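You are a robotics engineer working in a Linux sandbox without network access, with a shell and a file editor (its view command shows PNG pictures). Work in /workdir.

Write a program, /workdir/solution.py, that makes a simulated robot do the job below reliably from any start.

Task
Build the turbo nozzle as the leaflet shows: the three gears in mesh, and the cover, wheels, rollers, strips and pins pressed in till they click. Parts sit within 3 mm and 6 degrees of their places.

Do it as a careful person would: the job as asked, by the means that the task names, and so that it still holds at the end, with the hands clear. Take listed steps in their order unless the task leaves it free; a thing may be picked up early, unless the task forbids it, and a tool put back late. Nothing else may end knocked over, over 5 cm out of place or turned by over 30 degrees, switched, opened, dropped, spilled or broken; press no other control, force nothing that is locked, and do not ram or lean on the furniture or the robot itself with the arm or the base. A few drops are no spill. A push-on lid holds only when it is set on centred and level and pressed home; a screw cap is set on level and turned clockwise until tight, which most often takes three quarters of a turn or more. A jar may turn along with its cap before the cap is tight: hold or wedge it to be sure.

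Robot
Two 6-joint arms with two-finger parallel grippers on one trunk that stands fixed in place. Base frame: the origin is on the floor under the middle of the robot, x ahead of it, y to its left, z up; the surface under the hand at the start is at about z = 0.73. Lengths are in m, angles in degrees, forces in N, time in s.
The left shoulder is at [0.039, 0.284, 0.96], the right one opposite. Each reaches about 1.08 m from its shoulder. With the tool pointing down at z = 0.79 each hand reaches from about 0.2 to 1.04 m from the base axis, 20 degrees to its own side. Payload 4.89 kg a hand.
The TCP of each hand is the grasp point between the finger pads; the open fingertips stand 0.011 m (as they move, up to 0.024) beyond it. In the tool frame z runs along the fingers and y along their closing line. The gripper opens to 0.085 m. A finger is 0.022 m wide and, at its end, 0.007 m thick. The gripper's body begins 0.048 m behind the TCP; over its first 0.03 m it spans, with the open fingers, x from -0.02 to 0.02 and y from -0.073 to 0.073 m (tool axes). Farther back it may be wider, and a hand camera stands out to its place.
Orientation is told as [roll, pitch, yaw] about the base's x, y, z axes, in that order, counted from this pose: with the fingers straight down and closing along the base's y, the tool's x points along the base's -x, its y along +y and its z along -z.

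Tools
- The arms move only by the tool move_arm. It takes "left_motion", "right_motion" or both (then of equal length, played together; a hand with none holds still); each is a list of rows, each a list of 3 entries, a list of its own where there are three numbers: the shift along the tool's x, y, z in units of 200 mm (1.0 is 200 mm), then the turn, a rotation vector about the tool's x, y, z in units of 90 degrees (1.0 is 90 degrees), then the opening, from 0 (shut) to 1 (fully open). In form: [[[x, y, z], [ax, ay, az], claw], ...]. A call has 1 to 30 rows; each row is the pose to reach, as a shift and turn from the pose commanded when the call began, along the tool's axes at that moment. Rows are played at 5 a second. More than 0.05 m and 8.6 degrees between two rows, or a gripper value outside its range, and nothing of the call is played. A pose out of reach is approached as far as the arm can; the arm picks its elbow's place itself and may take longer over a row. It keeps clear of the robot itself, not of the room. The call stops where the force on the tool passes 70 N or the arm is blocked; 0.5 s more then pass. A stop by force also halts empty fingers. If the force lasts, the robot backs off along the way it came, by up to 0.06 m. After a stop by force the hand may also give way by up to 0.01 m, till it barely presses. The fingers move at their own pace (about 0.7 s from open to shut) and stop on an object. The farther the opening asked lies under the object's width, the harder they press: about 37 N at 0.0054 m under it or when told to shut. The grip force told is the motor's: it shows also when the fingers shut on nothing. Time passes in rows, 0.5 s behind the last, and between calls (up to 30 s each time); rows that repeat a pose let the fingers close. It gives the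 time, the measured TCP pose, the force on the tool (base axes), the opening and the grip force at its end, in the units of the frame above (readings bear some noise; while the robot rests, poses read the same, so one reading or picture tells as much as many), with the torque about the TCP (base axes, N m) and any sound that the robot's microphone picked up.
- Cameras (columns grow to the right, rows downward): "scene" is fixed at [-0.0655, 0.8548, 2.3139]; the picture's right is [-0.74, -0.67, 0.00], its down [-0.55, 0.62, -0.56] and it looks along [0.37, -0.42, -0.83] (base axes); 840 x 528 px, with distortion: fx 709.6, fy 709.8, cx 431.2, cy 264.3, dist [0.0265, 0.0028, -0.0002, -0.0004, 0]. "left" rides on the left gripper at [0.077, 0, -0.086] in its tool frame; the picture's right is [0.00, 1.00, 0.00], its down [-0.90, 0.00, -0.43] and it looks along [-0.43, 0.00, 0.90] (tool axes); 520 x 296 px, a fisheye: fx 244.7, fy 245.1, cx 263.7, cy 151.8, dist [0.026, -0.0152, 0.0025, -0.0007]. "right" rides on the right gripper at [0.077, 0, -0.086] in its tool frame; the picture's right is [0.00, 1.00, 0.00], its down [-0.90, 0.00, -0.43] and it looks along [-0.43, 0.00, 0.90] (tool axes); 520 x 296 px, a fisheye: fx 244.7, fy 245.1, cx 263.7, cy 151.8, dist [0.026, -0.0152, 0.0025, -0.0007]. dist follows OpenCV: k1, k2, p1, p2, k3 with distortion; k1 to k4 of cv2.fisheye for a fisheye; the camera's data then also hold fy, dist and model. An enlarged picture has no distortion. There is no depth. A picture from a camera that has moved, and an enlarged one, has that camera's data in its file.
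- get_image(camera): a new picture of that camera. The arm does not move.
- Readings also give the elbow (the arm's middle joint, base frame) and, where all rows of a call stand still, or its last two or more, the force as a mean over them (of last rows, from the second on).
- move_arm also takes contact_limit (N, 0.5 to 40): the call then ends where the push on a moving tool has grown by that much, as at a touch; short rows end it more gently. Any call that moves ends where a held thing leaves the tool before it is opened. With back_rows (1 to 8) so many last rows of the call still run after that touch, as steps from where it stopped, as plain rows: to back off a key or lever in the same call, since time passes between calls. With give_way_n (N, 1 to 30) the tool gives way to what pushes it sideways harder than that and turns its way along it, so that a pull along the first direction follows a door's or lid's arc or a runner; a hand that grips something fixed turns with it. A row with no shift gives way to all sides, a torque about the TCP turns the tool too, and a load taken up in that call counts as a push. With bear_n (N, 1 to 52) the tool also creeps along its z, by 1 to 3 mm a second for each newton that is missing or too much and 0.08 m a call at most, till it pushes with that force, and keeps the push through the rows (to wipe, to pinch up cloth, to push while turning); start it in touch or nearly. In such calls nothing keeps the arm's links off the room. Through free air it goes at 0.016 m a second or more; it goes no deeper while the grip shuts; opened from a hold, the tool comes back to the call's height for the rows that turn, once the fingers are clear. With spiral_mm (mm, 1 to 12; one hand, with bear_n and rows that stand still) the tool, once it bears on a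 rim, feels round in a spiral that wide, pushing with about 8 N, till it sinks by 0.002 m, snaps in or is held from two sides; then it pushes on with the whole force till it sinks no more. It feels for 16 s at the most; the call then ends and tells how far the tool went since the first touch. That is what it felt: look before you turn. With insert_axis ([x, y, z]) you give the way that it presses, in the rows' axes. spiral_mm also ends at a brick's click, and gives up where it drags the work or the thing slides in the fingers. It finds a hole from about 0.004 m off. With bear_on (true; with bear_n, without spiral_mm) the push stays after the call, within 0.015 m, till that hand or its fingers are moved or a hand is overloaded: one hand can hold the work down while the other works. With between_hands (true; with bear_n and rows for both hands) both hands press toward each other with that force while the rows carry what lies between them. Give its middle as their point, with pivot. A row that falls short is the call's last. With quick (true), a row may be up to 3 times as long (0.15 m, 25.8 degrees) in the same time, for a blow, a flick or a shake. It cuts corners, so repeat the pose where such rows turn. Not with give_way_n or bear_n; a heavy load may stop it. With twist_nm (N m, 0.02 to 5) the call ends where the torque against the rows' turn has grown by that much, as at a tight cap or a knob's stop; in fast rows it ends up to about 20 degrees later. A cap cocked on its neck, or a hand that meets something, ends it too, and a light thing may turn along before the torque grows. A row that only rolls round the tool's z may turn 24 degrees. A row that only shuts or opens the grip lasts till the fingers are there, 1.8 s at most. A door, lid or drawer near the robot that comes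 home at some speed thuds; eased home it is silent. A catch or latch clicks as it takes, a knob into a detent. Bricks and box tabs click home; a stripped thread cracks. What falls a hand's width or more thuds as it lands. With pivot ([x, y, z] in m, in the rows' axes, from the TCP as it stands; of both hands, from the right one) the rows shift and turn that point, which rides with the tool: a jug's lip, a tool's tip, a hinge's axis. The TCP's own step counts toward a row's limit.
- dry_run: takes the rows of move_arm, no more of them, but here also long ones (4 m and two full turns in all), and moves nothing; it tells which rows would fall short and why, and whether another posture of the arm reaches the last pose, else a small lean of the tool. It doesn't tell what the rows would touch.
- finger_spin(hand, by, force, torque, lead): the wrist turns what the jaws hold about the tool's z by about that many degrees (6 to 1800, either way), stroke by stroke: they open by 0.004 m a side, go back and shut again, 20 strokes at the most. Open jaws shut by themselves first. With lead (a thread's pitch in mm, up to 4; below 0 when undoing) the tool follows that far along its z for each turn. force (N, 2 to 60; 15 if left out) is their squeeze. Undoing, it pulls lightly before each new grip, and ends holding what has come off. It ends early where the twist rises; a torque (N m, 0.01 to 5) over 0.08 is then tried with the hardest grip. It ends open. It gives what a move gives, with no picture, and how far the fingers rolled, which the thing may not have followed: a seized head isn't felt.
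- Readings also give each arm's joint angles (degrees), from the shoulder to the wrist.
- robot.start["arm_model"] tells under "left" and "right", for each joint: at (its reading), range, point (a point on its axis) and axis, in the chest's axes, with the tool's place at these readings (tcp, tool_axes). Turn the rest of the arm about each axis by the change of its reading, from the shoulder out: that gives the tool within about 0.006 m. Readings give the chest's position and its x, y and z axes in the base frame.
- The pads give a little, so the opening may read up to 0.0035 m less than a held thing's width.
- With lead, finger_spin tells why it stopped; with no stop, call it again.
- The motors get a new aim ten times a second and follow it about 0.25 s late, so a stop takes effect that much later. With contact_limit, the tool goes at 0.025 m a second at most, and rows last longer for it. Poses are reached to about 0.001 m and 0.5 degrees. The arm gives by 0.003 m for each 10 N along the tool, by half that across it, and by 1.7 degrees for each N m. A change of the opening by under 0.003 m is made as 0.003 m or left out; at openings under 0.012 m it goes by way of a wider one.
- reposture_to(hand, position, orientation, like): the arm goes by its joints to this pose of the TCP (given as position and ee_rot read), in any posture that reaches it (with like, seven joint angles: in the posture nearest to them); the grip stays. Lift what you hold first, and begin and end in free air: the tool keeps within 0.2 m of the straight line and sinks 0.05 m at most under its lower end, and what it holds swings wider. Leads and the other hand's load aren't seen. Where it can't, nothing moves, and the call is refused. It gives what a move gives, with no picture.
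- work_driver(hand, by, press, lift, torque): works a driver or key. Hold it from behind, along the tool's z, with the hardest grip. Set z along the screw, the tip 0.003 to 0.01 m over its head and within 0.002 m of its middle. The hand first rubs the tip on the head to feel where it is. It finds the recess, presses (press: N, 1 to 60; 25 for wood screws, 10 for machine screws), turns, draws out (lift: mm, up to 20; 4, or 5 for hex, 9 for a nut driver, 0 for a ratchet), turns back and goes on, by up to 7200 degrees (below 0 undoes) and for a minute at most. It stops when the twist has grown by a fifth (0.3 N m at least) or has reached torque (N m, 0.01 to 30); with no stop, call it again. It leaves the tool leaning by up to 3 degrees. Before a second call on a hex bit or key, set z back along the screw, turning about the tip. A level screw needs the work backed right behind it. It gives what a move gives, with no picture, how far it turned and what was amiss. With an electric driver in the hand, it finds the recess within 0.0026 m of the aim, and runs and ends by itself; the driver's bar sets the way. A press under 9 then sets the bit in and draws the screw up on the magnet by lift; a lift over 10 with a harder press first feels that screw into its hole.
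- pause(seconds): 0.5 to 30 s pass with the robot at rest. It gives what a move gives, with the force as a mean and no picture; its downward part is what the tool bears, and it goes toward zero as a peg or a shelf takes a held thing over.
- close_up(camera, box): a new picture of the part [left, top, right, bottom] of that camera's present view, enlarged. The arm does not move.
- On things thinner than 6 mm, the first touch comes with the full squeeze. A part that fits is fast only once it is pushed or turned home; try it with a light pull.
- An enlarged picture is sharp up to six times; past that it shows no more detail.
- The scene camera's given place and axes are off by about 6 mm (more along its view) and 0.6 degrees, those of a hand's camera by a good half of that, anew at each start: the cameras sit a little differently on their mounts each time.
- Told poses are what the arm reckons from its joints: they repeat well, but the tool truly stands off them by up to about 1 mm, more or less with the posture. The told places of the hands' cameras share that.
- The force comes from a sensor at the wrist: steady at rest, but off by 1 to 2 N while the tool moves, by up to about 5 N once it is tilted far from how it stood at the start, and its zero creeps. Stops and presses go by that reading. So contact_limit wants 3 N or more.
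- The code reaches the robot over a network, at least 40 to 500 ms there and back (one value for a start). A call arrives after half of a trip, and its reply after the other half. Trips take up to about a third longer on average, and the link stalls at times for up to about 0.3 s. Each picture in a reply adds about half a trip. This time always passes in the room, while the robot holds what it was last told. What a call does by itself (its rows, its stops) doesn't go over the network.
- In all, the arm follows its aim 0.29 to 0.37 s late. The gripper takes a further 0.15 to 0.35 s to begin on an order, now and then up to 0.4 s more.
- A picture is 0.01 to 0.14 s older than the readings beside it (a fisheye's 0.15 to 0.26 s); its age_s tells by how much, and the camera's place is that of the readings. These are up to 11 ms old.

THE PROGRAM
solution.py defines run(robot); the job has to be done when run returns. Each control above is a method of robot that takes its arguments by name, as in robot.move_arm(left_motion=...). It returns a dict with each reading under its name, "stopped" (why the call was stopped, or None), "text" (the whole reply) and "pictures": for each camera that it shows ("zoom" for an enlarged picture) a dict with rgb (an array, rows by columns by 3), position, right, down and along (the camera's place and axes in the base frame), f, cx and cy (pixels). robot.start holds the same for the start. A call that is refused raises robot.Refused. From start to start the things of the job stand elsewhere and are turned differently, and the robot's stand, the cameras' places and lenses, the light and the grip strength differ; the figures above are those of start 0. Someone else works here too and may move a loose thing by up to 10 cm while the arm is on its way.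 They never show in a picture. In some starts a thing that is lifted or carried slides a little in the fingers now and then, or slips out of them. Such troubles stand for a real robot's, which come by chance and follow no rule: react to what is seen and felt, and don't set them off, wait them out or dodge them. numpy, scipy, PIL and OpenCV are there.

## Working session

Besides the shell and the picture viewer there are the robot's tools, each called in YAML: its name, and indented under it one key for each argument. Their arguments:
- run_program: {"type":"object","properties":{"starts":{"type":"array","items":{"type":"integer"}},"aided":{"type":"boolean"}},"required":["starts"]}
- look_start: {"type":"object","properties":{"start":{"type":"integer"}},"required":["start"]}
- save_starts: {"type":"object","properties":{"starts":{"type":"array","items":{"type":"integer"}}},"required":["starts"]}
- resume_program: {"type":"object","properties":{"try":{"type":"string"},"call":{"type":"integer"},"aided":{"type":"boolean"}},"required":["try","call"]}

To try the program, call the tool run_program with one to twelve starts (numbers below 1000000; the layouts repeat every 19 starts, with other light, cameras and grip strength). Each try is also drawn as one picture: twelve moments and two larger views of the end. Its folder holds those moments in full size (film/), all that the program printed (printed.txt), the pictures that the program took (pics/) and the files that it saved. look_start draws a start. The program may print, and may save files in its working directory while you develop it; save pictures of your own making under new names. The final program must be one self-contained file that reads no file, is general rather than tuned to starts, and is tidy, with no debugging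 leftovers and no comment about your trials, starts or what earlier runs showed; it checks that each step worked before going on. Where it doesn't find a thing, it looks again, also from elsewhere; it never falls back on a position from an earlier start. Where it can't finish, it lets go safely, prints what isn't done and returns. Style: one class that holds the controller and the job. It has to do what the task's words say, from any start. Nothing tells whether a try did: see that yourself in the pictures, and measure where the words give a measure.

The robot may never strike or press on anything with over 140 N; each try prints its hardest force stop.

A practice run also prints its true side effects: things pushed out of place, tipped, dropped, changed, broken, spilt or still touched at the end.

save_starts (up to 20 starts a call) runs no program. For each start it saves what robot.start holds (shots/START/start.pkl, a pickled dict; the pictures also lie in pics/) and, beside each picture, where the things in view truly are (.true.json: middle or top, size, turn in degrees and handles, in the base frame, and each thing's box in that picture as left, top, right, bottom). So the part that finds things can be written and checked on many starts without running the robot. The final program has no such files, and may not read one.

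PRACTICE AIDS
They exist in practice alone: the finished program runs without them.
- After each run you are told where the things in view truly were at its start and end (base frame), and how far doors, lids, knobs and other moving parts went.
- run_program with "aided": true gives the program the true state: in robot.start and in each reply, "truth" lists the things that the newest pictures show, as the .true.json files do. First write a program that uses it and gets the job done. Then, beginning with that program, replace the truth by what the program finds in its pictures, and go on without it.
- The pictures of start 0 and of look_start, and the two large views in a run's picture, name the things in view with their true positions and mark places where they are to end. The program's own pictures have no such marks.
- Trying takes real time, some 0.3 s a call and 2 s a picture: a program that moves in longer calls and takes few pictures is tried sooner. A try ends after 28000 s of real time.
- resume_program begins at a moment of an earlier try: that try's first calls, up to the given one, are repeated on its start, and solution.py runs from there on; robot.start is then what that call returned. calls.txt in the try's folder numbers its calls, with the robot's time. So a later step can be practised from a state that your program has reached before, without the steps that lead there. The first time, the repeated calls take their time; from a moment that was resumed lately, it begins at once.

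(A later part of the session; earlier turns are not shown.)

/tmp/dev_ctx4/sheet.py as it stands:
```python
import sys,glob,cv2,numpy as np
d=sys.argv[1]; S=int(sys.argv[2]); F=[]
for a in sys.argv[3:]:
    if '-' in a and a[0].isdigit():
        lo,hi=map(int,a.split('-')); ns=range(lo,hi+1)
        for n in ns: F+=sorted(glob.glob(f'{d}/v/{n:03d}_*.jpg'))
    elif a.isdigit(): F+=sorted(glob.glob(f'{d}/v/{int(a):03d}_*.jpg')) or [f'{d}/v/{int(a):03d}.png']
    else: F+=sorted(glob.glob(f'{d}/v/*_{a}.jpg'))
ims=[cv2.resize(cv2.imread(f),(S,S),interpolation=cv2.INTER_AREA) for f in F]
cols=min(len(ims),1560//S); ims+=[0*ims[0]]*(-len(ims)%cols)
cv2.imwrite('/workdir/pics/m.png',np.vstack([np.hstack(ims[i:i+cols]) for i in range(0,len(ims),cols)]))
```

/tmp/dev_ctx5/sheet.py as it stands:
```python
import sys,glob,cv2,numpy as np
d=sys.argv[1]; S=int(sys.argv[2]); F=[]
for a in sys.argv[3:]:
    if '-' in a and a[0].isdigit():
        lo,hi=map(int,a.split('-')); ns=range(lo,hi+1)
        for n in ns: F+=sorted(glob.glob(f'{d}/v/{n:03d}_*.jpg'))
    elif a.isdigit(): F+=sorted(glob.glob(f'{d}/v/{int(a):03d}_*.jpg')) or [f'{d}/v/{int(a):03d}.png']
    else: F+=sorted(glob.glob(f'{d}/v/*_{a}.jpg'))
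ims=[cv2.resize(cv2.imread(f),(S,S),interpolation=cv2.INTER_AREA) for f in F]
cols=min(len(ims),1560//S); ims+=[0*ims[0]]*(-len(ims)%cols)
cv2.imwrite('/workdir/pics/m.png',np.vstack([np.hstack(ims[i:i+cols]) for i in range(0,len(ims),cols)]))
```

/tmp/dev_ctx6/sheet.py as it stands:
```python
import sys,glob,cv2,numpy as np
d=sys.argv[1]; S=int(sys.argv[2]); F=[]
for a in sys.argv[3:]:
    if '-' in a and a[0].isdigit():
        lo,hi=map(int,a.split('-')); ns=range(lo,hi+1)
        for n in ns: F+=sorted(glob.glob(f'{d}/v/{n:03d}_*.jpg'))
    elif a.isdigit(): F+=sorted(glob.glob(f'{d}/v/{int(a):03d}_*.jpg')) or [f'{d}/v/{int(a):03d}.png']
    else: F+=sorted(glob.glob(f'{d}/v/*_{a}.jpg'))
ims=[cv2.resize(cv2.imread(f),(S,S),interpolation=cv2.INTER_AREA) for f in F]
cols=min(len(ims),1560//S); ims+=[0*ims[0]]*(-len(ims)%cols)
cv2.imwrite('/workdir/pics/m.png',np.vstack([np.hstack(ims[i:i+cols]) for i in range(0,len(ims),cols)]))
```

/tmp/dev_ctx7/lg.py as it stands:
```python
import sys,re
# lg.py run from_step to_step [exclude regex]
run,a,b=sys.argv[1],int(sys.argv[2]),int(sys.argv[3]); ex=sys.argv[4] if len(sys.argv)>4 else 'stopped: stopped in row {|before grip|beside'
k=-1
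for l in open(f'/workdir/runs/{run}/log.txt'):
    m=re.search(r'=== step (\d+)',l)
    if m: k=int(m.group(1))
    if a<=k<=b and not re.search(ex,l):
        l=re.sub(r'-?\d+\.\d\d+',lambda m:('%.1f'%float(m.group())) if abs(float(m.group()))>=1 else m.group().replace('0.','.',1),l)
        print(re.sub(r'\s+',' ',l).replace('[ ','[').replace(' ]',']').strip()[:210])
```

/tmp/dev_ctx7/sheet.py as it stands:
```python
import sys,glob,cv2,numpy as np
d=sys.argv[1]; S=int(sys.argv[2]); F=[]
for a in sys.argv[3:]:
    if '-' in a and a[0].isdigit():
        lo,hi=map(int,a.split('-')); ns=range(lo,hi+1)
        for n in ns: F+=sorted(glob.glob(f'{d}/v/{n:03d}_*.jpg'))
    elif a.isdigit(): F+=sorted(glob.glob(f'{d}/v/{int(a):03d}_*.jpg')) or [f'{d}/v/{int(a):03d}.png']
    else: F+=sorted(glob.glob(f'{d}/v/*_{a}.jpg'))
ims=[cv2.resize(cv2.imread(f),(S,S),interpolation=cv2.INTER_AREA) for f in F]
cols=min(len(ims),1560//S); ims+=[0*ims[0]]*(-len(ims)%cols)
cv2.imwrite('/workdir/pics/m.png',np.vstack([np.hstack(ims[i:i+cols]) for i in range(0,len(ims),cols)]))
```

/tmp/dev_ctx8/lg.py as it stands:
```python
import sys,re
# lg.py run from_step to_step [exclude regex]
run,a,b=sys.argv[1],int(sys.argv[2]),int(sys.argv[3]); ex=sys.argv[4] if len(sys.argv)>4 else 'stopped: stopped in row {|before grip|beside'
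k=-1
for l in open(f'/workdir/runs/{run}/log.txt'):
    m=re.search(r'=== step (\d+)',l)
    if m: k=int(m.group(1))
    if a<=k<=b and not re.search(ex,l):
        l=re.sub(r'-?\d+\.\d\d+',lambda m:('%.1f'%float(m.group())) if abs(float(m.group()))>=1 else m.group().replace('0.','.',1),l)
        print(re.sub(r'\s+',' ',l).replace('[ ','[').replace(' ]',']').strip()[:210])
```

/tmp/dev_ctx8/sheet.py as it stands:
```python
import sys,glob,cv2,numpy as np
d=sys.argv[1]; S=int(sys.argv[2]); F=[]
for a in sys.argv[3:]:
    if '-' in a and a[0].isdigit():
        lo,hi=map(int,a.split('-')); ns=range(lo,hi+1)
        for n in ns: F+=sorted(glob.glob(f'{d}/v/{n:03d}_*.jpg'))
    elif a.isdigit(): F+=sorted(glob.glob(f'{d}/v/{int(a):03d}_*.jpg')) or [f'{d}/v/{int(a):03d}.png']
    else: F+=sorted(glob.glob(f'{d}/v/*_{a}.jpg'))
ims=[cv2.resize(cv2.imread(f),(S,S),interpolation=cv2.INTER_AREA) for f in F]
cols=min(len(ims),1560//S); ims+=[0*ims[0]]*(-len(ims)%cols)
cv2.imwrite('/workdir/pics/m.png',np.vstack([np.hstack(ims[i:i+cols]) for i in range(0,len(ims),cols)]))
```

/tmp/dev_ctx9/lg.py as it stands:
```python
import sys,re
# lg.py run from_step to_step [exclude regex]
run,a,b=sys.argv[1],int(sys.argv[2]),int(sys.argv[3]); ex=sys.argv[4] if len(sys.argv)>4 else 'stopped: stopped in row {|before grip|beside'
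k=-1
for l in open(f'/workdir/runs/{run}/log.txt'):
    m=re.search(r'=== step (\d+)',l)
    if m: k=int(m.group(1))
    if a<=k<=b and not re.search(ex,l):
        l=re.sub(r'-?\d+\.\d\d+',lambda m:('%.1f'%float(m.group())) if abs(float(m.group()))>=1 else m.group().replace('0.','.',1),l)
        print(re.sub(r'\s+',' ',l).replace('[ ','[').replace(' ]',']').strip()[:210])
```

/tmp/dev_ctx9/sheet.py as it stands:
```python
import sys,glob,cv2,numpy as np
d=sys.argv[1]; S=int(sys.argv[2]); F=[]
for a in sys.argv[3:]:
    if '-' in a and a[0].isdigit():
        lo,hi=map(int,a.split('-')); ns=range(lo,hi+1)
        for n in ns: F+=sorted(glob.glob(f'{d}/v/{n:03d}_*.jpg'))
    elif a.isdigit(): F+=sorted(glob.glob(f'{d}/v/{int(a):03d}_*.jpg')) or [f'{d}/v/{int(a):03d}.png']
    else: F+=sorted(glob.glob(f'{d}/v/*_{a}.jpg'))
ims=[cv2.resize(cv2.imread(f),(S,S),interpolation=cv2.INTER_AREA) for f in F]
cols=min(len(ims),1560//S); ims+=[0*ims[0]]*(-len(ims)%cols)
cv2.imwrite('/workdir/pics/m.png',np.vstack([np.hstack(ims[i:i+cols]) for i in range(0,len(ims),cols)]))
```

run_program:
  starts: [2033,2034,2035,2036,2037,2038,2039,2040,2041,2042,2043,2044]

```text
start 2033: the program ran to its end; ended at 974 s after 469 calls; force stops 0; side effects: none; picture: runs/035_start2033/film.png
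truly, at the start (base frame, m): white bearing block middle [0.587, 0.433, 0.759], turned -54.0 degrees; white bearing block middle [0.504, 0.358, 0.747], turned -161.0 degrees; brush roll middle [0.925, 0.405, 0.746], turned -78.0 degrees; idler gear middle [0.654, 0.344, 0.755], turned 116.0 degrees; yellow turbine middle [0.69, 0.247, 0.764], turned -90.0 degrees; nozzle sole middle [0.77, -0.195, 0.755], turned -90.0 degrees; large rear wheel middle [0.782, 0.006, 0.753], turned -157.0 degrees; small blue roller middle [0.64, -0.136, 0.751], turned 40.0 degrees; bristle strip middle [0.499, -0.011, 0.743], turned -125.0 degrees; red lock pin middle [0.491, -0.165, 0.746], turned 169.0 degrees; large rear wheel middle [0.661, -0.24, 0.753], turned -157.0 degrees; small blue roller middle [0.599, -0.217, 0.751], turned 95.0 degrees; bristle strip middle [0.582, -0.337, 0.748], turned 94.0 degrees; red lock pin middle [0.649, -0.344, 0.751], turned 58.0 degrees; clear turbine cover middle [0.511, 0.261, 0.755], turned 167.0 degrees; nozzle housing middle [0.639, 0.04, 0.763], turned -90.0 degrees
truly, at the end (base frame, m): white bearing block middle [0.592, -0.056, 0.763], turned -90.0 degrees; white bearing block middle [0.592, 0.138, 0.763], turned -90.0 degrees; brush roll middle [0.592, 0.041, 0.768], turned -90.0 degrees; idler gear middle [0.623, 0.007, 0.768], turned -90.0 degrees; yellow turbine middle [0.645, 0.033, 0.768], turned -90.0 degrees; nozzle sole middle [0.592, 0.041, 0.773], turned -90.0 degrees; large rear wheel middle [0.662, -0.047, 0.77], turned 90.0 degrees; small blue roller middle [0.553, 0.121, 0.779], turned 90.0 degrees; bristle strip middle [0.628, -0.051, 0.771], turned 90.0 degrees; red lock pin middle [0.592, -0.081, 0.767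], turned -115.0 degrees; large rear wheel middle [0.662, 0.129, 0.77], turned 90.0 degrees; small blue roller middle [0.553, -0.039, 0.779], turned 90.0 degrees; bristle strip middle [0.628, 0.133, 0.771], turned 90.0 degrees; red lock pin middle [0.592, 0.163, 0.767], turned 105.0 degrees; clear turbine cover middle [0.647, 0.041, 0.777], turned -90.0 degrees
The turbo nozzle is built.

start 2034: the program ran to its end; ended at 1098 s after 442 calls; force stops 0; side effects: none; picture: runs/035_start2034/film.png
truly, at the start (base frame, m): white bearing block middle [0.523, 0.379, 0.759], turned 115.0 degrees; white bearing block middle [0.556, 0.316, 0.759], turned -7.0 degrees; brush roll middle [0.77, 0.26, 0.761], turned -90.0 degrees; idler gear middle [0.719, 0.335, 0.755], turned -19.0 degrees; yellow turbine middle [0.69, 0.198, 0.764], turned -90.0 degrees; nozzle sole middle [0.77, -0.245, 0.755], turned -90.0 degrees; large rear wheel middle [0.778, -0.019, 0.753], turned -83.0 degrees; small blue roller middle [0.66, -0.208, 0.751], turned 60.0 degrees; bristle strip middle [0.528, -0.246, 0.748], turned -166.0 degrees; red lock pin middle [0.704, -0.405, 0.751], turned 29.0 degrees; large rear wheel middle [0.708, -0.309, 0.753], turned -83.0 degrees; small blue roller middle [0.601, -0.18, 0.751], turned 107.0 degrees; bristle strip middle [0.597, -0.435, 0.742], turned -41.0 degrees; red lock pin middle [0.632, -0.329, 0.751], turned -137.0 degrees; clear turbine cover middle [0.502, 0.22, 0.754], turned 29.0 degrees; nozzle housing middle [0.639, -0.01, 0.763], turned -90.0 degrees
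truly, at the end (base frame, m): white bearing block middle [0.592, 0.088, 0.763], turned 90.0 degrees; white bearing block middle [0.593, -0.107, 0.763], turned -90.0 degrees; brush roll middle [0.592, -0.01, 0.768], turned -90.0 degrees; idler gear middle [0.623, -0.043, 0.768], turned -90.0 degrees; yellow turbine middle [0.644, -0.017, 0.768], turned -90.0 degrees; nozzle sole middle [0.593, -0.01, 0.773], turned -90.0 degrees; large rear wheel middle [0.662, 0.079, 0.77], turned -90.0 degrees; small blue roller middle [0.553, -0.09, 0.779], turned -90.0 degrees; bristle strip middle [0.628, 0.083, 0.771], turned 90.0 degrees; red lock pin middle [0.592, 0.112, 0.767], turned 113.0 degrees; large rear wheel middle [0.663, -0.097, 0.77], turned -90.0 degrees; small blue roller middle [0.553, 0.07, 0.779], turned -90.0 degrees; bristle strip middle [0.629, -0.101, 0.771], turned 90.0 degrees; red lock pin middle [0.593, -0.132, 0.767], turned -63.0 degrees; clear turbine cover middle [0.647, -0.009, 0.777], turned -90.0 degrees
The turbo nozzle is built.

start 2035: the program ran to its end; ended at 974 s after 464 calls; force stops 0; side effects: none; picture: runs/035_start2035/film.png
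truly, at the start (base frame, m): white bearing block middle [0.578, 0.285, 0.759], turned -73.0 degrees; white bearing block middle [0.592, 0.358, 0.747], turned -37.0 degrees; brush roll middle [0.72, 0.21, 0.761], turned -90.0 degrees; idler gear middle [0.633, 0.305, 0.755], turned -25.0 degrees; yellow turbine middle [0.598, 0.13, 0.762], turned 163.0 degrees; nozzle sole middle [0.72, -0.295, 0.755], turned -90.0 degrees; large rear wheel middle [0.609, -0.266, 0.753], turned 179.0 degrees; small blue roller middle [0.733, -0.098, 0.751], turned 97.0 degrees; bristle strip middle [0.46, -0.231, 0.747], turned 148.0 degrees; red lock pin middle [0.704, -0.464, 0.751], turned 16.0 degrees; large rear wheel middle [0.534, -0.301, 0.753], turned 179.0 degrees; small blue roller middle [0.442, -0.303, 0.739], turned 76.0 degrees; bristle strip middle [0.428, -0.46, 0.736], turned -103.0 degrees; red lock pin middle [0.809, -0.384, 0.739], turned -90.0 degrees; clear turbine cover middle [0.502, 0.151, 0.758], turned -113.0 degrees; nozzle housing middle [0.589, -0.06, 0.763], turned -90.0 degrees
truly, at the end (base frame, m): white bearing block middle [0.542, -0.156, 0.763], turned -90.0 degrees; white bearing block middle [0.542, 0.038, 0.763], turned -90.0 degrees; brush roll middle [0.543, -0.058, 0.768], turned -90.0 degrees; idler gear middle [0.573, -0.093, 0.768], turned -90.0 degrees; yellow turbine middle [0.595, -0.067, 0.768], turned -90.0 degrees; nozzle sole middle [0.543, -0.059, 0.773], turned -90.0 degrees; large rear wheel middle [0.612, 0.029, 0.77], turned -90.0 degrees; small blue roller middle [0.503, 0.021, 0.779], turned 90.0 degrees; bristle strip middle [0.578, 0.033, 0.771], turned 90.0 degrees; red lock pin middle [0.542, 0.063, 0.767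], turned 109.0 degrees; large rear wheel middle [0.612, -0.147, 0.77], turned 90.0 degrees; small blue roller middle [0.503, -0.139, 0.779], turned 90.0 degrees; bristle strip middle [0.578, -0.151, 0.771], turned -90.0 degrees; red lock pin middle [0.542, -0.181, 0.767], turned -100.0 degrees; clear turbine cover middle [0.597, -0.059, 0.777], turned -90.0 degrees
The turbo nozzle is built.

start 2036: the program ran to its end; ended at 971 s after 439 calls; force stops 0; side effects: none; picture: runs/035_start2036/film.png
truly, at the start (base frame, m): white bearing block middle [0.451, 0.127, 0.747], turned 92.0 degrees; white bearing block middle [0.441, 0.195, 0.736], turned 7.0 degrees; brush roll middle [0.72, 0.21, 0.761], turned -90.0 degrees; idler gear middle [0.616, 0.28, 0.755], turned -84.0 degrees; yellow turbine middle [0.64, 0.147, 0.764], turned -90.0 degrees; nozzle sole middle [0.711, -0.37, 0.755], turned -85.0 degrees; large rear wheel middle [0.749, -0.123, 0.753], turned -142.0 degrees; small blue roller middle [0.594, -0.232, 0.751], turned -91.0 degrees; bristle strip middle [0.471, -0.278, 0.748], turned -124.0 degrees; red lock pin middle [0.531, -0.265, 0.751], turned -129.0 degrees; large rear wheel middle [0.595, -0.375, 0.753], turned -142.0 degrees; small blue roller middle [0.608, -0.29, 0.751], turned 106.0 degrees; bristle strip middle [0.479, -0.456, 0.748], turned -12.0 degrees; red lock pin middle [0.599, -0.481, 0.739], turned -71.0 degrees; clear turbine cover middle [0.482, 0.268, 0.758], turned -118.0 degrees; nozzle housing middle [0.589, -0.06, 0.763], turned -90.0 degrees
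truly, at the end (base frame, m): white bearing block middle [0.542, -0.156, 0.763], turned 90.0 degrees; white bearing block middle [0.543, 0.038, 0.763], turned 90.0 degrees; brush roll middle [0.543, -0.059, 0.768], turned -90.0 degrees; idler gear middle [0.573, -0.093, 0.768], turned -90.0 degrees; yellow turbine middle [0.595, -0.066, 0.768], turned -90.0 degrees; nozzle sole middle [0.543, -0.059, 0.773], turned -90.0 degrees; large rear wheel middle [0.612, -0.147, 0.77], turned -90.0 degrees; small blue roller middle [0.504, 0.021, 0.779], turned 90.0 degrees; bristle strip middle [0.578, -0.151, 0.771], turned -90.0 degrees; red lock pin middle [0.542, -0.181, 0.767], turned -96.0 degrees; large rear wheel middle [0.613, 0.029, 0.77], turned -90.0 degrees; small blue roller middle [0.503, -0.139, 0.779], turned -90.0 degrees; bristle strip middle [0.579, 0.033, 0.771], turned 90.0 degrees; red lock pin middle [0.543, 0.063, 0.767], turned 93.0 degrees; clear turbine cover middle [0.598, -0.059, 0.777], turned -90.0 degrees
The turbo nozzle is built.

start 2037: the program ran to its end; ended at 1090 s after 446 calls; force stops 0; side effects: none; picture: runs/035_start2037/film.png
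truly, at the start (base frame, m): white bearing block middle [0.562, 0.176, 0.759], turned -151.0 degrees; white bearing block middle [0.583, 0.407, 0.747], turned -25.0 degrees; brush roll middle [0.766, 0.28, 0.757], turned -179.0 degrees; idler gear middle [0.407, 0.028, 0.739], turned 17.0 degrees; yellow turbine middle [0.64, 0.198, 0.764], turned -90.0 degrees; nozzle sole middle [0.72, -0.245, 0.755], turned -90.0 degrees; large rear wheel middle [0.614, -0.188, 0.753], turned -5.0 degrees; small blue roller middle [0.729, 0.089, 0.751], turned -10.0 degrees; bristle strip middle [0.521, -0.219, 0.748], turned -78.0 degrees; red lock pin middle [0.61, -0.274, 0.751], turned 144.0 degrees; large rear wheel middle [0.59, -0.399, 0.753], turned -5.0 degrees; small blue roller middle [0.663, -0.301, 0.751], turned -175.0 degrees; bristle strip middle [0.396, -0.348, 0.736], turned -7.0 degrees; red lock pin middle [0.46, -0.217, 0.743], turned -162.0 degrees; clear turbine cover middle [0.547, 0.262, 0.758], turned 47.0 degrees; nozzle housing middle [0.589, -0.01, 0.763], turned -90.0 degrees
truly, at the end (base frame, m): white bearing block middle [0.543, -0.107, 0.763], turned -90.0 degrees; white bearing block middle [0.542, 0.088, 0.763], turned -90.0 degrees; brush roll middle [0.542, -0.01, 0.768], turned -90.0 degrees; idler gear middle [0.574, -0.043, 0.768], turned -90.0 degrees; yellow turbine middle [0.594, -0.017, 0.768], turned -90.0 degrees; nozzle sole middle [0.542, -0.01, 0.773], turned -90.0 degrees; large rear wheel middle [0.613, 0.079, 0.77], turned -90.0 degrees; small blue roller middle [0.504, -0.089, 0.779], turned -90.0 degrees; bristle strip middle [0.579, 0.083, 0.771], turned -90.0 degrees; red lock pin middle [0.543, -0.131, 0.767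], turned -108.0 degrees; large rear wheel middle [0.613, -0.097, 0.77], turned -90.0 degrees; small blue roller middle [0.504, 0.071, 0.779], turned 90.0 degrees; bristle strip middle [0.579, -0.101, 0.771], turned -90.0 degrees; red lock pin middle [0.543, 0.113, 0.767], turned 80.0 degrees; clear turbine cover middle [0.598, -0.009, 0.777], turned -90.0 degrees
The turbo nozzle is built.

start 2038: the program ran to its end; ended at 901 s after 408 calls; force stops 0; side effects: none; picture: runs/035_start2038/film.png
truly, at the start (base frame, m): white bearing block middle [0.577, 0.411, 0.759], turned -2.0 degrees; white bearing block middle [0.616, 0.401, 0.759], turned 140.0 degrees; brush roll middle [0.82, 0.31, 0.761], turned -90.0 degrees; idler gear middle [0.555, 0.106, 0.743], turned -151.0 degrees; yellow turbine middle [0.74, 0.248, 0.764], turned -90.0 degrees; nozzle sole middle [0.82, -0.195, 0.755], turned -90.0 degrees; large rear wheel middle [0.74, -0.16, 0.763], turned -90.0 degrees; small blue roller middle [0.685, -0.16, 0.751], turned 14.0 degrees; bristle strip middle [0.603, -0.175, 0.759], turned -90.0 degrees; red lock pin middle [0.714, -0.207, 0.751], turned -18.0 degrees; large rear wheel middle [0.703, -0.307, 0.753], turned -160.0 degrees; small blue roller middle [0.67, -0.23, 0.754], turned -90.0 degrees; bristle strip middle [0.566, -0.303, 0.748], turned -57.0 degrees; red lock pin middle [0.541, -0.152, 0.746], turned -176.0 degrees; clear turbine cover middle [0.533, 0.263, 0.754], turned -57.0 degrees; nozzle housing middle [0.689, 0.04, 0.763], turned -90.0 degrees
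truly, at the end (base frame, m): white bearing block middle [0.642, 0.138, 0.763], turned -90.0 degrees; white bearing block middle [0.643, -0.056, 0.763], turned 90.0 degrees; brush roll middle [0.643, 0.041, 0.768], turned -90.0 degrees; idler gear middle [0.673, 0.007, 0.768], turned -90.0 degrees; yellow turbine middle [0.694, 0.033, 0.768], turned -90.0 degrees; nozzle sole middle [0.643, 0.041, 0.773], turned -90.0 degrees; large rear wheel middle [0.713, -0.047, 0.77], turned -90.0 degrees; small blue roller middle [0.604, 0.121, 0.779], turned -90.0 degrees; bristle strip middle [0.679, 0.133, 0.771], turned -90.0 degrees; red lock pin middle [0.643, 0.163, 0.767], turned 124.0 degrees; large rear wheel middle [0.713, 0.129, 0.77], turned 90.0 degrees; small blue roller middle [0.604, -0.039, 0.779], turned 90.0 degrees; bristle strip middle [0.679, -0.051, 0.771], turned 90.0 degrees; red lock pin middle [0.643, -0.081, 0.767], turned -137.0 degrees; clear turbine cover middle [0.698, 0.041, 0.777], turned -90.0 degrees
The turbo nozzle is built.

start 2039: the program ran to its end; ended at 1030 s after 475 calls; force stops 0; side effects: none; picture: runs/035_start2039/film.png
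truly, at the start (base frame, m): white bearing block middle [0.588, 0.306, 0.759], turned 100.0 degrees; white bearing block middle [0.687, 0.239, 0.759], turned -45.0 degrees; brush roll middle [0.82, 0.21, 0.761], turned -90.0 degrees; idler gear middle [0.787, 0.452, 0.743], turned 1.0 degrees; yellow turbine middle [0.71, 0.135, 0.762], turned 84.0 degrees; nozzle sole middle [0.82, -0.295, 0.755], turned -90.0 degrees; large rear wheel middle [0.829, -0.122, 0.753], turned -90.0 degrees; small blue roller middle [0.67, -0.26, 0.754], turned -90.0 degrees; bristle strip middle [0.706, -0.332, 0.748], turned 103.0 degrees; red lock pin middle [0.77, -0.394, 0.751], turned 77.0 degrees; large rear wheel middle [0.717, -0.48, 0.741], turned -34.0 degrees; small blue roller middle [0.767, -0.442, 0.751], turned -90.0 degrees; bristle strip middle [0.628, -0.457, 0.748], turned 116.0 degrees; red lock pin middle [0.641, -0.321, 0.751], turned 132.0 degrees; clear turbine cover middle [0.58, 0.157, 0.756], turned 24.0 degrees; nozzle housing middle [0.689, -0.06, 0.763], turned -90.0 degrees
truly, at the end (base frame, m): white bearing block middle [0.642, -0.156, 0.763], turned 90.0 degrees; white bearing block middle [0.642, 0.039, 0.763], turned -90.0 degrees; brush roll middle [0.642, -0.058, 0.768], turned -90.0 degrees; idler gear middle [0.673, -0.093, 0.768], turned -89.0 degrees; yellow turbine middle [0.694, -0.066, 0.768], turned -90.0 degrees; nozzle sole middle [0.642, -0.058, 0.773], turned -90.0 degrees; large rear wheel middle [0.712, -0.146, 0.77], turned 90.0 degrees; small blue roller middle [0.603, 0.022, 0.779], turned -90.0 degrees; bristle strip middle [0.678, -0.15, 0.771], turned 90.0 degrees; red lock pin middle [0.642, -0.18, 0.767], turned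 -85.0 degrees; large rear wheel middle [0.712, 0.03, 0.77], turned 90.0 degrees; small blue roller middle [0.603, -0.138, 0.779], turned 90.0 degrees; bristle strip middle [0.678, 0.034, 0.771], turned 90.0 degrees; red lock pin middle [0.642, 0.064, 0.767], turned 110.0 degrees; clear turbine cover middle [0.697, -0.058, 0.777], turned -90.0 degrees
The turbo nozzle is built.

start 2040: the program ran to its end; ended at 684 s after 309 calls; force stops 0; side effects: none; picture: runs/035_start2040/film.png
truly, at the start (base frame, m): white bearing block middle [0.602, 0.236, 0.759], turned -12.0 degrees; white bearing block middle [0.474, 0.345, 0.743], turned 87.0 degrees; brush roll middle [0.825, 0.34, 0.756], turned -20.0 degrees; idler gear middle [0.68, 0.406, 0.755], turned 141.0 degrees; yellow turbine middle [0.69, 0.248, 0.764], turned -90.0 degrees; nozzle sole middle [0.77, -0.195, 0.755], turned -90.0 degrees; large rear wheel middle [0.69, -0.16, 0.763], turned -90.0 degrees; small blue roller middle [0.769, -0.006, 0.751], turned -63.0 degrees; bristle strip middle [0.619, -0.264, 0.748], turned -10.0 degrees; red lock pin middle [0.704, -0.334, 0.751], turned 12.0 degrees; large rear wheel middle [0.499, -0.119, 0.742], turned -180.0 degrees; small blue roller middle [0.477, -0.018, 0.739], turned 178.0 degrees; bristle strip middle [0.599, -0.365, 0.746], turned -164.0 degrees; red lock pin middle [0.645, -0.221, 0.751], turned 40.0 degrees; clear turbine cover middle [0.502, 0.425, 0.754], turned -151.0 degrees; nozzle housing middle [0.639, 0.04, 0.763], turned -90.0 degrees
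truly, at the end (base frame, m): white bearing block middle [0.581, 0.27, 0.759], turned -12.0 degrees; white bearing block middle [0.587, 0.137, 0.767], turned 90.0 degrees; brush roll middle [0.825, 0.34, 0.755], turned -20.0 degrees; idler gear middle [0.68, 0.406, 0.755], turned 141.0 degrees; yellow turbine middle [0.69, 0.248, 0.764], turned -90.0 degrees; nozzle sole middle [0.77, -0.195, 0.755], turned -90.0 degrees; large rear wheel middle [0.69, -0.16, 0.763], turned -90.0 degrees; small blue roller middle [0.769, -0.006, 0.751], turned -63.0 degrees; bristle strip middle [0.619, -0.264, 0.748], turned -10.0 degrees; red lock pin middle [0.704, -0.334, 0.751], turned 12.0 degrees; large rear wheel middle [0.498, -0.119, 0.742], turned -180.0 degrees; small blue roller middle [0.477, -0.018, 0.739], turned 178.0 degrees; bristle strip middle [0.599, -0.366, 0.746], turned -165.0 degrees; red lock pin middle [0.645, -0.221, 0.751], turned 40.0 degrees; clear turbine cover middle [0.502, 0.425, 0.754], turned -150.0 degrees
Not built in: bearing block, bearing block, idler gear, turbine, brush roll, cover, roller, roller, bristle strip, bristle strip, wheel, wheel, sole, lock pin, lock pin.

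start 2041: the program ran to its end; ended at 834 s after 392 calls; force stops 0; side effects: none; picture: runs/035_start2041/film.png
truly, at the start (base frame, m): white bearing block middle [0.665, 0.15, 0.759], turned 12.0 degrees; white bearing block middle [0.577, 0.112, 0.736], turned 179.0 degrees; brush roll middle [0.928, 0.256, 0.755], turned 157.0 degrees; idler gear middle [0.816, 0.334, 0.755], turned 145.0 degrees; yellow turbine middle [0.763, 0.16, 0.762], turned -81.0 degrees; nozzle sole middle [0.87, -0.295, 0.755], turned -90.0 degrees; large rear wheel middle [0.79, -0.26, 0.763], turned -90.0 degrees; small blue roller middle [0.723, -0.227, 0.751], turned 82.0 degrees; bristle strip middle [0.769, -0.44, 0.748], turned 166.0 degrees; red lock pin middle [0.641, -0.307, 0.751], turned -134.0 degrees; large rear wheel middle [0.79, -0.33, 0.763], turned -90.0 degrees; small blue roller middle [0.754, -0.362, 0.751], turned 0.0 degrees; bristle strip middle [0.621, -0.456, 0.748], turned 88.0 degrees; red lock pin middle [0.598, -0.223, 0.739], turned -140.0 degrees; clear turbine cover middle [0.637, 0.272, 0.758], turned 90.0 degrees; nozzle housing middle [0.739, -0.06, 0.763], turned -90.0 degrees
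truly, at the end (base frame, m): white bearing block middle [0.693, -0.157, 0.763], turned 90.0 degrees; white bearing block middle [0.692, 0.038, 0.763], turned -90.0 degrees; brush roll middle [0.692, -0.06, 0.768], turned -90.0 degrees; idler gear middle [0.723, -0.094, 0.768], turned 90.0 degrees; yellow turbine middle [0.744, -0.067, 0.768], turned -90.0 degrees; nozzle sole middle [0.692, -0.06, 0.773], turned -90.0 degrees; large rear wheel middle [0.763, -0.147, 0.77], turned -90.0 degrees; small blue roller middle [0.653, 0.02, 0.779], turned 90.0 degrees; bristle strip middle [0.729, -0.151, 0.771], turned 90.0 degrees; red lock pin middle [0.693, -0.182, 0.767], turned -90.0 degrees; large rear wheel middle [0.762, 0.029, 0.77], turned -90.0 degrees; small blue roller middle [0.654, -0.14, 0.779], turned 90.0 degrees; bristle strip middle [0.728, 0.033, 0.771], turned 90.0 degrees; red lock pin middle [0.692, 0.062, 0.767], turned 99.0 degrees; clear turbine cover middle [0.747, -0.059, 0.777], turned -89.0 degrees
The turbo nozzle is built.

start 2042: the program ran to its end; ended at 1076 s after 474 calls; force stops 0; side effects: none; picture: runs/035_start2042/film.png
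truly, at the start (base frame, m): white bearing block middle [0.551, 0.475, 0.736], turned 55.0 degrees; white bearing block middle [0.553, 0.386, 0.759], turned -50.0 degrees; brush roll middle [0.8, 0.341, 0.757], turned -26.0 degrees; idler gear middle [0.656, 0.297, 0.755], turned -137.0 degrees; yellow turbine middle [0.795, 0.005, 0.762], turned -65.0 degrees; nozzle sole middle [0.77, -0.195, 0.755], turned -90.0 degrees; large rear wheel middle [0.703, -0.197, 0.753], turned -27.0 degrees; small blue roller middle [0.62, -0.16, 0.754], turned -90.0 degrees; bristle strip middle [0.582, -0.169, 0.748], turned -96.0 degrees; red lock pin middle [0.803, -0.375, 0.739], turned -118.0 degrees; large rear wheel middle [0.498, -0.156, 0.742], turned 180.0 degrees; small blue roller middle [0.664, -0.293, 0.751], turned 44.0 degrees; bristle strip middle [0.595, -0.35, 0.748], turned 2.0 degrees; red lock pin middle [0.716, -0.326, 0.751], turned -46.0 degrees; clear turbine cover middle [0.51, 0.264, 0.754], turned 34.0 degrees; nozzle housing middle [0.639, 0.04, 0.763], turned -90.0 degrees
truly, at the end (base frame, m): white bearing block middle [0.592, 0.138, 0.763], turned -90.0 degrees; white bearing block middle [0.591, -0.056, 0.763], turned -90.0 degrees; brush roll middle [0.592, 0.041, 0.768], turned -90.0 degrees; idler gear middle [0.622, 0.007, 0.768], turned -89.0 degrees; yellow turbine middle [0.644, 0.033, 0.768], turned -90.0 degrees; nozzle sole middle [0.592, 0.041, 0.773], turned -90.0 degrees; large rear wheel middle [0.662, -0.047, 0.77], turned 90.0 degrees; small blue roller middle [0.553, 0.121, 0.779], turned 90.0 degrees; bristle strip middle [0.628, 0.133, 0.771], turned -90.0 degrees; red lock pin middle [0.592, -0.081, 0.767], turned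 -132.0 degrees; large rear wheel middle [0.662, 0.129, 0.77], turned -90.0 degrees; small blue roller middle [0.553, -0.039, 0.779], turned -90.0 degrees; bristle strip middle [0.628, -0.051, 0.771], turned 90.0 degrees; red lock pin middle [0.592, 0.163, 0.767], turned 108.0 degrees; clear turbine cover middle [0.647, 0.041, 0.777], turned -90.0 degrees
The turbo nozzle is built.

start 2043: the program ran to its end; ended at 1023 s after 455 calls; force stops 0; side effects: none; picture: runs/035_start2043/film.png
truly, at the start (base frame, m): white bearing block middle [0.547, 0.234, 0.759], turned 92.0 degrees; white bearing block middle [0.626, 0.291, 0.759], turned -162.0 degrees; brush roll middle [0.77, 0.31, 0.761], turned -90.0 degrees; idler gear middle [0.67, 0.497, 0.739], turned -43.0 degrees; yellow turbine middle [0.69, 0.247, 0.764], turned -90.0 degrees; nozzle sole middle [0.77, -0.195, 0.755], turned -90.0 degrees; large rear wheel middle [0.661, -0.144, 0.753], turned 180.0 degrees; small blue roller middle [0.62, -0.16, 0.754], turned -90.0 degrees; bristle strip middle [0.582, -0.215, 0.748], turned -137.0 degrees; red lock pin middle [0.662, -0.299, 0.751], turned 155.0 degrees; large rear wheel middle [0.52, -0.151, 0.753], turned 180.0 degrees; small blue roller middle [0.667, -0.451, 0.739], turned -144.0 degrees; bristle strip middle [0.445, -0.281, 0.736], turned 62.0 degrees; red lock pin middle [0.617, -0.262, 0.751], turned -173.0 degrees; clear turbine cover middle [0.527, 0.37, 0.758], turned 70.0 degrees; nozzle housing middle [0.639, 0.04, 0.763], turned -90.0 degrees
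truly, at the end (base frame, m): white bearing block middle [0.592, -0.055, 0.763], turned 90.0 degrees; white bearing block middle [0.592, 0.139, 0.763], turned -90.0 degrees; brush roll middle [0.592, 0.041, 0.768], turned -90.0 degrees; idler gear middle [0.623, 0.007, 0.768], turned 90.0 degrees; yellow turbine middle [0.644, 0.034, 0.768], turned -90.0 degrees; nozzle sole middle [0.592, 0.042, 0.773], turned -90.0 degrees; large rear wheel middle [0.662, 0.129, 0.77], turned -90.0 degrees; small blue roller middle [0.553, 0.121, 0.779], turned -90.0 degrees; bristle strip middle [0.628, -0.051, 0.771], turned 90.0 degrees; red lock pin middle [0.592, -0.08, 0.767], turned 164.0 degrees; large rear wheel middle [0.662, -0.047, 0.77], turned -90.0 degrees; small blue roller middle [0.553, -0.039, 0.779], turned -90.0 degrees; bristle strip middle [0.628, 0.133, 0.771], turned 90.0 degrees; red lock pin middle [0.592, 0.164, 0.767], turned 117.0 degrees; clear turbine cover middle [0.647, 0.041, 0.777], turned -90.0 degrees
The turbo nozzle is built.

start 2044: the program ran to its end; ended at 1144 s after 484 calls; force stops 0; side effects: none; picture: runs/035_start2044/film.png
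truly, at the start (base frame, m): white bearing block middle [0.645, 0.523, 0.736], turned 145.0 degrees; white bearing block middle [0.683, 0.521, 0.736], turned -56.0 degrees; brush roll middle [0.76, 0.463, 0.758], turned -86.0 degrees; idler gear middle [0.88, 0.346, 0.743], turned -65.0 degrees; yellow turbine middle [0.802, 0.299, 0.762], turned 49.0 degrees; nozzle sole middle [0.82, -0.145, 0.755], turned -90.0 degrees; large rear wheel middle [0.74, -0.11, 0.763], turned -90.0 degrees; small blue roller middle [0.853, 0.066, 0.751], turned -122.0 degrees; bristle strip middle [0.554, -0.149, 0.742], turned -90.0 degrees; red lock pin middle [0.693, -0.325, 0.739], turned 63.0 degrees; large rear wheel middle [0.645, -0.148, 0.753], turned 175.0 degrees; small blue roller middle [0.745, -0.283, 0.751], turned 154.0 degrees; bristle strip middle [0.578, -0.33, 0.736], turned 2.0 degrees; red lock pin middle [0.542, -0.038, 0.739], turned -170.0 degrees; clear turbine cover middle [0.559, 0.389, 0.753], turned 118.0 degrees; nozzle housing middle [0.689, 0.09, 0.763], turned -90.0 degrees
truly, at the end (base frame, m): white bearing block middle [0.643, -0.007, 0.763], turned 90.0 degrees; white bearing block middle [0.642, 0.188, 0.763], turned -90.0 degrees; brush roll middle [0.642, 0.091, 0.768], turned -90.0 degrees; idler gear middle [0.673, 0.056, 0.768], turned -90.0 degrees; yellow turbine middle [0.695, 0.083, 0.768], turned -90.0 degrees; nozzle sole middle [0.643, 0.09, 0.773], turned -90.0 degrees; large rear wheel middle [0.712, 0.002, 0.77], turned -90.0 degrees; small blue roller middle [0.603, 0.011, 0.779], turned -90.0 degrees; bristle strip middle [0.678, -0.002, 0.771], turned -90.0 degrees; red lock pin middle [0.643, 0.212, 0.767], turned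 126.0 degrees; large rear wheel middle [0.713, 0.178, 0.77], turned -90.0 degrees; small blue roller middle [0.604, 0.171, 0.779], turned 90.0 degrees; bristle strip middle [0.679, 0.182, 0.771], turned 90.0 degrees; red lock pin middle [0.642, -0.031, 0.767], turned -19.0 degrees; clear turbine cover middle [0.698, 0.09, 0.777], turned -90.0 degrees
The turbo nozzle is built.
```

```bash
cd /workdir; python3 dev/st.py 035; python3 dev/lg.py 035_start2040 0 1 'stopped: stopped in row {' | cut -c1-170 | head -150
```

```text
2033 2:Fm?.F 3:F~ 8:v~~F 9:v~F
2034 9:vvF 14:vFhl
2035 2:FCAF 9:v~vvF 14:Fhl
2036 3:F~~ 8:vFl 13:Fm?.F
2037 4:FmF 9:v~F 14:vFhl
2038 9:vF~
2039 2:FDL.F 3:F~lh 9:vF~hl^hl^A~F 14:vFhl
2040 
2041 14:Fhl
2042 9:vvF 12:FDL.F
2043 9:vv~F 14:FDL.F
2044 8:vv~~F 9:v~vF
97 === step 0 bearing block call 44 real 238 cpu 36
106 inspect bearing block -> bearing block [-116.5 305.6 0.] [-1. -0. 0.] 1.2 .75 .91 -.03 pic 22
106 plan left final c5.6 w13 52/ 0>-38/ 0 open 25 17 to [0. 97. 20.] tip [4.7 0. 4.4] pic 22
114 before grip [-.73 -.08 -.08 -.27 -.06 -.23] .75 123
119 gripped 13 13.3 36.7 [-.27 -3.6 .15] [-.02 -.27 .01 .05 .27 -.24]
120 slip? [-.69 .03 1.4 -.01 11.3 .07] .80 vs .70
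120 in hand [-.09 .09 -0.2 -.03 -.71 -.02] .70 79 pic 24
128 slip? [-1.2 .01 -.68 -.26 12.1 .04] .85 vs .65
128 in hand [-1.2 .01 -.68 -.26 12.1 .04] .85 65 pic 25
128 housing here [-.86 .06 .88 .06 -.13 .11] .68 968
135 touch [-.19 .55 8.2 -0.1 -.28 .06] F [-0.2 0.2 0.7] at w 13.0
137 leaned [-.49 .25 7.8 0.1 -.58 .09] F [-0.8 1.1 7.1] at [18. -9.] w 13.0
142 wiggled [-0.7 -.15 8.2 0.1 -.18 -.01] F [-2.4 1. 5.9] at [-10. -19.] w 13.0
144 eased [.31 .05 8.4 .17 .12 .06] F [-1.1 0.6 1.9] at [-6. -33.] w 13.0
146 lifted [.41 .25 31.8 .17 .12 .06] F [0.1 0.6 -0.4] at w 13.0
146 slip? [2.9 -.13 -2.5 0.4 1.1 .15] .91 vs .82
146 in hand [2.9 -.13 -2.5 0.4 1.1 .15] .91 67 pic 26
146 housing here [-.65 .11 .77 .02 -.17 .03] .68 834
153 touch [-.07 -.66 5.3 -.06 .19 .24] F [0.2 0.9 0.9] at w 13.0
156 housing here [-0.4 .25 .82 0. -.16 .04] .66 574
156 seated [-.01 .09 1.9 .41 6.7 -.18] .74 58 off 4.0 pic 27
165 housing here [.04 .29 .49 -0. -.14 -.01] .64 3245
165 seated [.57 .45 4.9 1.9 2.0 1.1] .29 547 off 5.7 pic 30
175 inspect bearing block -> bearing block [-12.7 97.4 23.5] [.23 -.03 -.97] .64 .52 .38 4.8 pic 33
175 plan left VIA c18.3 w26 59/13>-30/ 0 open 38 33 to [20. 290. 5.5] tip [0. 5.1 -6.4] pic 33
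185 before grip [-.63 2.1 -.24 -.53 3.5 1.9] .36 124
196 inspect bearing block -> bearing block [-10.3 97.7 20.9] [.28 -.03 -.96] .78 .55 .46 1.8 pic 37
196 plan left VIA c19.7 w26 -46/16> 45/ 0 open 38 33 to [20. 290. 5.5] tip [0. 7.9 -7.9] pic 37
206 before grip [-1.4 .85 -.81 -.43 -.24 .55] .25 95
211 scan [200 130] [('bearing block', [272.0, 294.0, 0.0], .69)] pic 39
224 scan [200 -130] [('bearing block', [21.0, -231.0, 12.0], .69), ('bearing block', [8.0, -194.0, 5.0], .75)] pic 40
240 inspect bearing block -> bearing block [11.0 196.2 15.7] [0. -.01 1.] 1.1 .84 .58 -.35 pic 42
240 plan left final c0.3 w13 -0/ 0> 0/ 0 open 25 20 to [0. 97. 20.] tip [0. 0. 5.] pic 42
246 before grip [-.39 .96 -0.3 -.29 -.03 .01] .82 165
251 gripped 13 13.3 36.6 [-.16 .05 .34] [-.23 -.03 -.09 -.07 -.09 .21]
252 in hand [-.25 -.01 .16 .72 -.03 .02] .84 104 pic 44
260 LAY ASIDE [0. 230. 16.1]
268 in hand [.05 -.08 -.13 -.03 0.2 .14] .78 101 pic 45
271 touch [.32 .11 -.38 -.08 -.12 -.16] [-0.1 0.3 0.4]
280 inspect bearing block -> bearing block [.74 229.3 16.5] [.01 -.01 1.] 1.1 .79 .60 .36 pic 47
280 plan left final c0.8 w26 -1/ 0> 0/ 0 open 38 33 to [0. 97. 20.] tip [0. 0. 9.] pic 47
285 before grip [.01 .02 -.15 -.28 -.15 -.78] .83 214
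290 gripped 26 25.9 37.5 [-.55 .59 .85] [-.41 .22 .18 .25 -.03 -.26]
291 in hand [.02 .32 -.65 .86 .53 .34] .84 181 pic 49
300 LAY ASIDE [0. 230. 16.2]
307 in hand [.08 0. .01 .08 .16 .01] .85 181 pic 50
311 touch [.03 .05 -.53 .16 .16 .05] [-0.4 0.5 0.8]
318 inspect bearing block -> bearing block [-.31 230.6 16.0] [.01 -.01 1.] 1.1 .80 .59 -.09 pic 52
318 plan left final c0.8 w13 15/ 1> 15/ 0 open 25 20 to [0. 97. 20.] tip [3.0 0. 9.3] pic 52
324 before grip [-.28 .31 -.01 -.11 .06 -0.6] .84 111
329 gripped 13 13.0 36.8 [-.08 1.1 .91] [-.26 .12 -.71 .21 -.11 .01]
331 in hand [.14 -.05 -.89 .17 .09 -.25] .77 81 pic 54
339 LAY ASIDE [0. 240. 16.1]
346 in hand [.13 0.1 .16 .25 -0.1 .09] .78 84 pic 55
350 touch [.23 .38 -.51 -.23 -.26 .24] [-0.3 0.8 -0.1]
360 inspect bearing block -> bearing block [1.1 239.5 16.0] [0. -.01 1.] 1.1 .82 .57 -.07 pic 57
360 plan left final c0.9 w13 -15/ 0>-15/ 0 open 25 20 to [0. 97. 20.] tip [2.5 0. 7.4] pic 57
366 before grip [-.39 1.1 -.14 .13 .02 -.31] .86 138
371 gripped 13 13.3 36.9 [-.44 -.69 -.92] [-.34 -.34 -.16 -.11 -.17 .14]
372 in hand [-.08 0. .13 .24 .03 .02] .85 86 pic 59
381 LAY ASIDE [0. 230. 16.1]
388 in hand [-.08 .01 -.06 -.02 .11 .16] .85 88 pic 60
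392 touch [.26 -0.7 -.01 .25 -.36 .06] [-0.2 -0.9 0.5]
401 inspect bearing block -> bearing block [.86 228.4 15.8] [0. -.01 1.] 1.1 .80 .56 -.30 pic 62
401 plan left final c1.2 w26 15/ 0> 15/ 0 open 38 33 to [0. 97. 20.] tip [0. -3. 11.2] pic 62
406 before grip [.03 -.02 .11 -.47 .16 -0.7] .85 130
411 gripped 26 25.9 37.3 [-.39 -.74 -.04] [-.18 -.34 .04 -.21 .24 .11]
413 in hand [-.17 -.06 -.84 -.33 .43 .11] .82 138 pic 64
422 LAY ASIDE [0. 230. 16.1]
430 in hand [.21 .07 .16 .11 -.13 .07] .83 137 pic 65
434 touch [0.5 -0.1 -0.8 .11 -.16 -0.] [-0.7 -0.8 1.]
441 inspect bearing block -> bearing block [.75 230.1 15.1] [0. -0. 1.] 1.1 .84 .55 -.96 pic 67
441 plan left final c1.5 w26 15/ 0> 15/ 0 open 38 33 to [0. 97. 20.] tip [0. .28 10.5] pic 67
446 before grip [-.05 -.13 .26 -.38 -.07 -.14] .83 130
451 gripped 26 25.9 37.0 [-.36 -.76 -.09] [.25 -.01 -.23 -.01 -0.1 .04]
452 in hand [.08 0.2 -.33 .78 .45 -.18] .84 162 pic 69
461 LAY ASIDE [0. 230. 16.2]
468 in hand [-0.1 -.01 -.04 .09 .03 .07] .84 163 pic 70
472 touch [-.01 .02 -1.4 .28 -.12 .06] [0.1 -0.8 0.8]
480 inspect bearing block -> bearing block [.22 230.7 15.4] [0. -.01 1.] 1.1 .84 .58 -.66 pic 72
480 plan left final c2.4 w13 30/ 0> 30/ 0 open 25 20 to [0. 97. 20.] tip [3.9 0. 5.0] pic 72
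487 before grip [-.61 .36 .48 .08 .01 -.21] .90 103
492 gripped 13 13.3 36.7 [.02 2.0 1.8] [-.03 .07 -.02 .03 .16 -.03]
493 in hand [-.45 -.01 -.54 .31 .35 -.32] .76 80 pic 74
502 LAY ASIDE [0. 250. 16.0]
509 in hand [-.19 -.09 -.17 -.21 .14 -0.3] .79 78 pic 75
512 touch [.57 -.25 -.55 -.12 .15 -.33] [-0.1 2.4 1.1]
522 inspect bearing block -> bearing block [.93 249.6 15.7] [0. -.01 1.] 1.1 .84 .58 -.40 pic 77
522 plan left final c2.6 w13 -30/ 0>-30/ 0 open 25 20 to [0. 97. 20.] tip [3.9 0. 5.0] pic 77
529 before grip [-.27 1.2 .44 .09 -.08 .22] .86 135
534 gripped 13 13.3 37.2 [-.65 -1.4 -.78] [-0.2 -.07 -.46 .34 -.04 .25]
536 in hand [-.19 .07 .26 .07 0.1 -.17] .89 80 pic 79
544 LAY ASIDE [0. 230. 16.1]
551 in hand [-.02 -.07 .11 -.11 0. .14] .88 81 pic 80
555 touch [.39 -0.3 0.4 .14 -.03 .04] [-0.2 -2. 0.1]
564 inspect bearing block -> bearing block [1.0 228.7 16.2] [0. -.01 1.] 1.1 .82 .59 .06 pic 82
564 plan left final c2.9 w26 30/ 0> 30/ 0 open 38 33 to [0. 97. 20.] tip [0. -5.6 3.7] pic 82
570 before grip [-.55 0.1 .18 -.42 .12 -.26] .88 130
575 gripped 26 25.9 36.9 [-.25 -1.9 -.64] [-.09 -.54 .19 -.18 -.15 -.12]
577 in hand [.11 .09 -1.0 .06 .38 .08] .88 120 pic 84
586 LAY ASIDE [0. 230. 16.1]
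594 in hand [.26 0. -.22 .01 -.05 -0.1] .87 120 pic 85
598 touch [.11 -0.7 -0.8 -.18 -0.2 .28] [0.1 -1.6 0.1]
606 inspect bearing block -> bearing block [.47 229.4 16.2] [.01 -.01 1.] 1.0 .75 .58 .07 pic 87
606 plan left final c3.5 w26 29/ 0> 30/ 0 open 38 33 to [0. 97. 20.] tip [0. -2.4 10.1] pic 87
611 before grip [-.56 -.24 .09 -.47 .31 -.91] .89 112
616 gripped 26 25.9 37.1 [-.23 -2. -.33] [.01 .34 .19 -.15 .37 .24]
618 in hand [0.1 .27 -1.0 .38 .43 -.54] .83 112 pic 89
627 LAY ASIDE [0. 230. 16.1]
634 in hand [.06 -.01 -.35 .47 .01 -.05] .85 112 pic 90
638 touch [-.08 .27 -1.0 -.04 -.15 .24] [-0.5 -2. 0.6]
646 inspect bearing block -> bearing block [.45 230.7 16.5] [0. -.01 1.] 1.1 .81 .58 .47 pic 92
646 plan left final c3.6 w26 -15/ 0>-15/ 0 open 38 33 to [0. 97. 20.] tip [0. -8.5 -3.2] pic 92
651 before grip [-.31 -.28 -.12 -.15 -0.8 -.05] .82 216
656 gripped 26 25.9 36.3 [.05 2. .83] [.22 -.05 -.49 -.16 .01 0.2]
658 in hand [.08 .07 -.08 .42 .47 .41] .80 168 pic 94
666 LAY ASIDE [-10. 230. 16.2]
674 in hand [0.1 .23 -.11 .11 .04 .24] .79 167 pic 95
677 touch [-.45 .05 .32 .31 -.15 -.05] [-0.2 1.2 0.3]
680 === step 0 None call 308 real 1612 cpu 79
```

```bash
cd /workdir; python3 dev/sheet.py runs/035_start2040 390 23 24 25 26 27 28 29 30 31 32 33 34 35 36 37 38; grep -n "stopped" runs/035_start2040/log.txt | cut -c1-230 | sed -n 1,24p; sed -n 60,135p runs/035_start2040/calls.txt | cut -c1-150 | sed -n 1,5p
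```

```text
23:  135       stopped: stopped in row {'contact_limit': 5} [-0.19  0.55 10.15 -0.1  -0.28  0.06]
32:  153       stopped: stopped in row {'contact_limit': 5} [-0.07 -0.66  7.27 -0.06  0.19  0.24]
51:  259       stopped: stopped in row {'contact_limit': 6} [ 0.86  0.08  9.75 -0.3  -0.2   0.16]
54:  271       stopped: stopped in row {'contact_limit': 3} [ 0.32  0.11  3.62 -0.08 -0.12 -0.16]
61:  298       stopped: stopped in row {'contact_limit': 6} [ 0.06 -0.52 10.71 -0.   -0.1  -0.14]
64:  311       stopped: stopped in row {'contact_limit': 3} [0.03 0.05 3.47 0.16 0.16 0.05]
71:  338       stopped: stopped in row {'contact_limit': 6} [ 0.35 -0.32  9.75 -0.1   0.2   0.18]
74:  350       stopped: stopped in row {'contact_limit': 3} [ 0.23  0.38  3.49 -0.23 -0.26  0.24]
81:  380       stopped: stopped in row {'contact_limit': 6} [ 0.95  0.09  9.88 -0.1   0.3   0.13]
84:  392       stopped: stopped in row {'contact_limit': 3} [ 0.26 -0.7   3.99  0.25 -0.36  0.06]
91:  421       stopped: stopped in row {'contact_limit': 6} [-0.24  0.26 10.02  0.1   0.1  -0.07]
94:  434       stopped: stopped in row {'contact_limit': 3} [ 0.5  -0.1   3.2   0.11 -0.16 -0.  ]
101:  460       stopped: stopped in row {'contact_limit': 6} [ 0.45 -0.28  8.9  -0.1  -0.19  0.3 ]
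104:  472       stopped: stopped in row {'contact_limit': 3} [-0.01  0.02  2.65  0.28 -0.12  0.06]
111:  500       stopped: stopped in row {'contact_limit': 6} [-0.15 -0.43  9.98 -0.    0.    0.06]
114:  512       stopped: stopped in row {'contact_limit': 3} [ 0.57 -0.25  3.45 -0.12  0.15 -0.33]
121:  543       stopped: stopped in row {'contact_limit': 6} [ 0.27  0.1   9.78 -0.09 -0.    0.21]
124:  555       stopped: stopped in row {'contact_limit': 3} [ 0.39 -0.3   4.4   0.14 -0.03  0.04]
131:  585       stopped: stopped in row {'contact_limit': 6} [ 0.37  0.08 10.66  0.2   0.09  0.01]
134:  598       stopped: stopped in row {'contact_limit': 3} [ 0.11 -0.7   3.2  -0.18 -0.2   0.28]
141:  626       stopped: stopped in row {'contact_limit': 6} [-0.15 -0.11 10.6   0.    0.09  0.01]
144:  638       stopped: stopped in row {'contact_limit': 3} [-0.08  0.27  2.98 -0.04 -0.15  0.24]
151:  665       stopped: stopped in row {'contact_limit': 6} [-0.03 -1.   10.13 -0.2   0.1   0.03]
154:  677       stopped: stopped in row {'contact_limit': 3} [-0.45  0.05  4.32  0.31 -0.15 -0.05]
60 135.3 s move_arm
61 137.3 s move_arm
62 142.5 s move_arm
63 144.5 s move_arm
64 146.5 s move_arm
```

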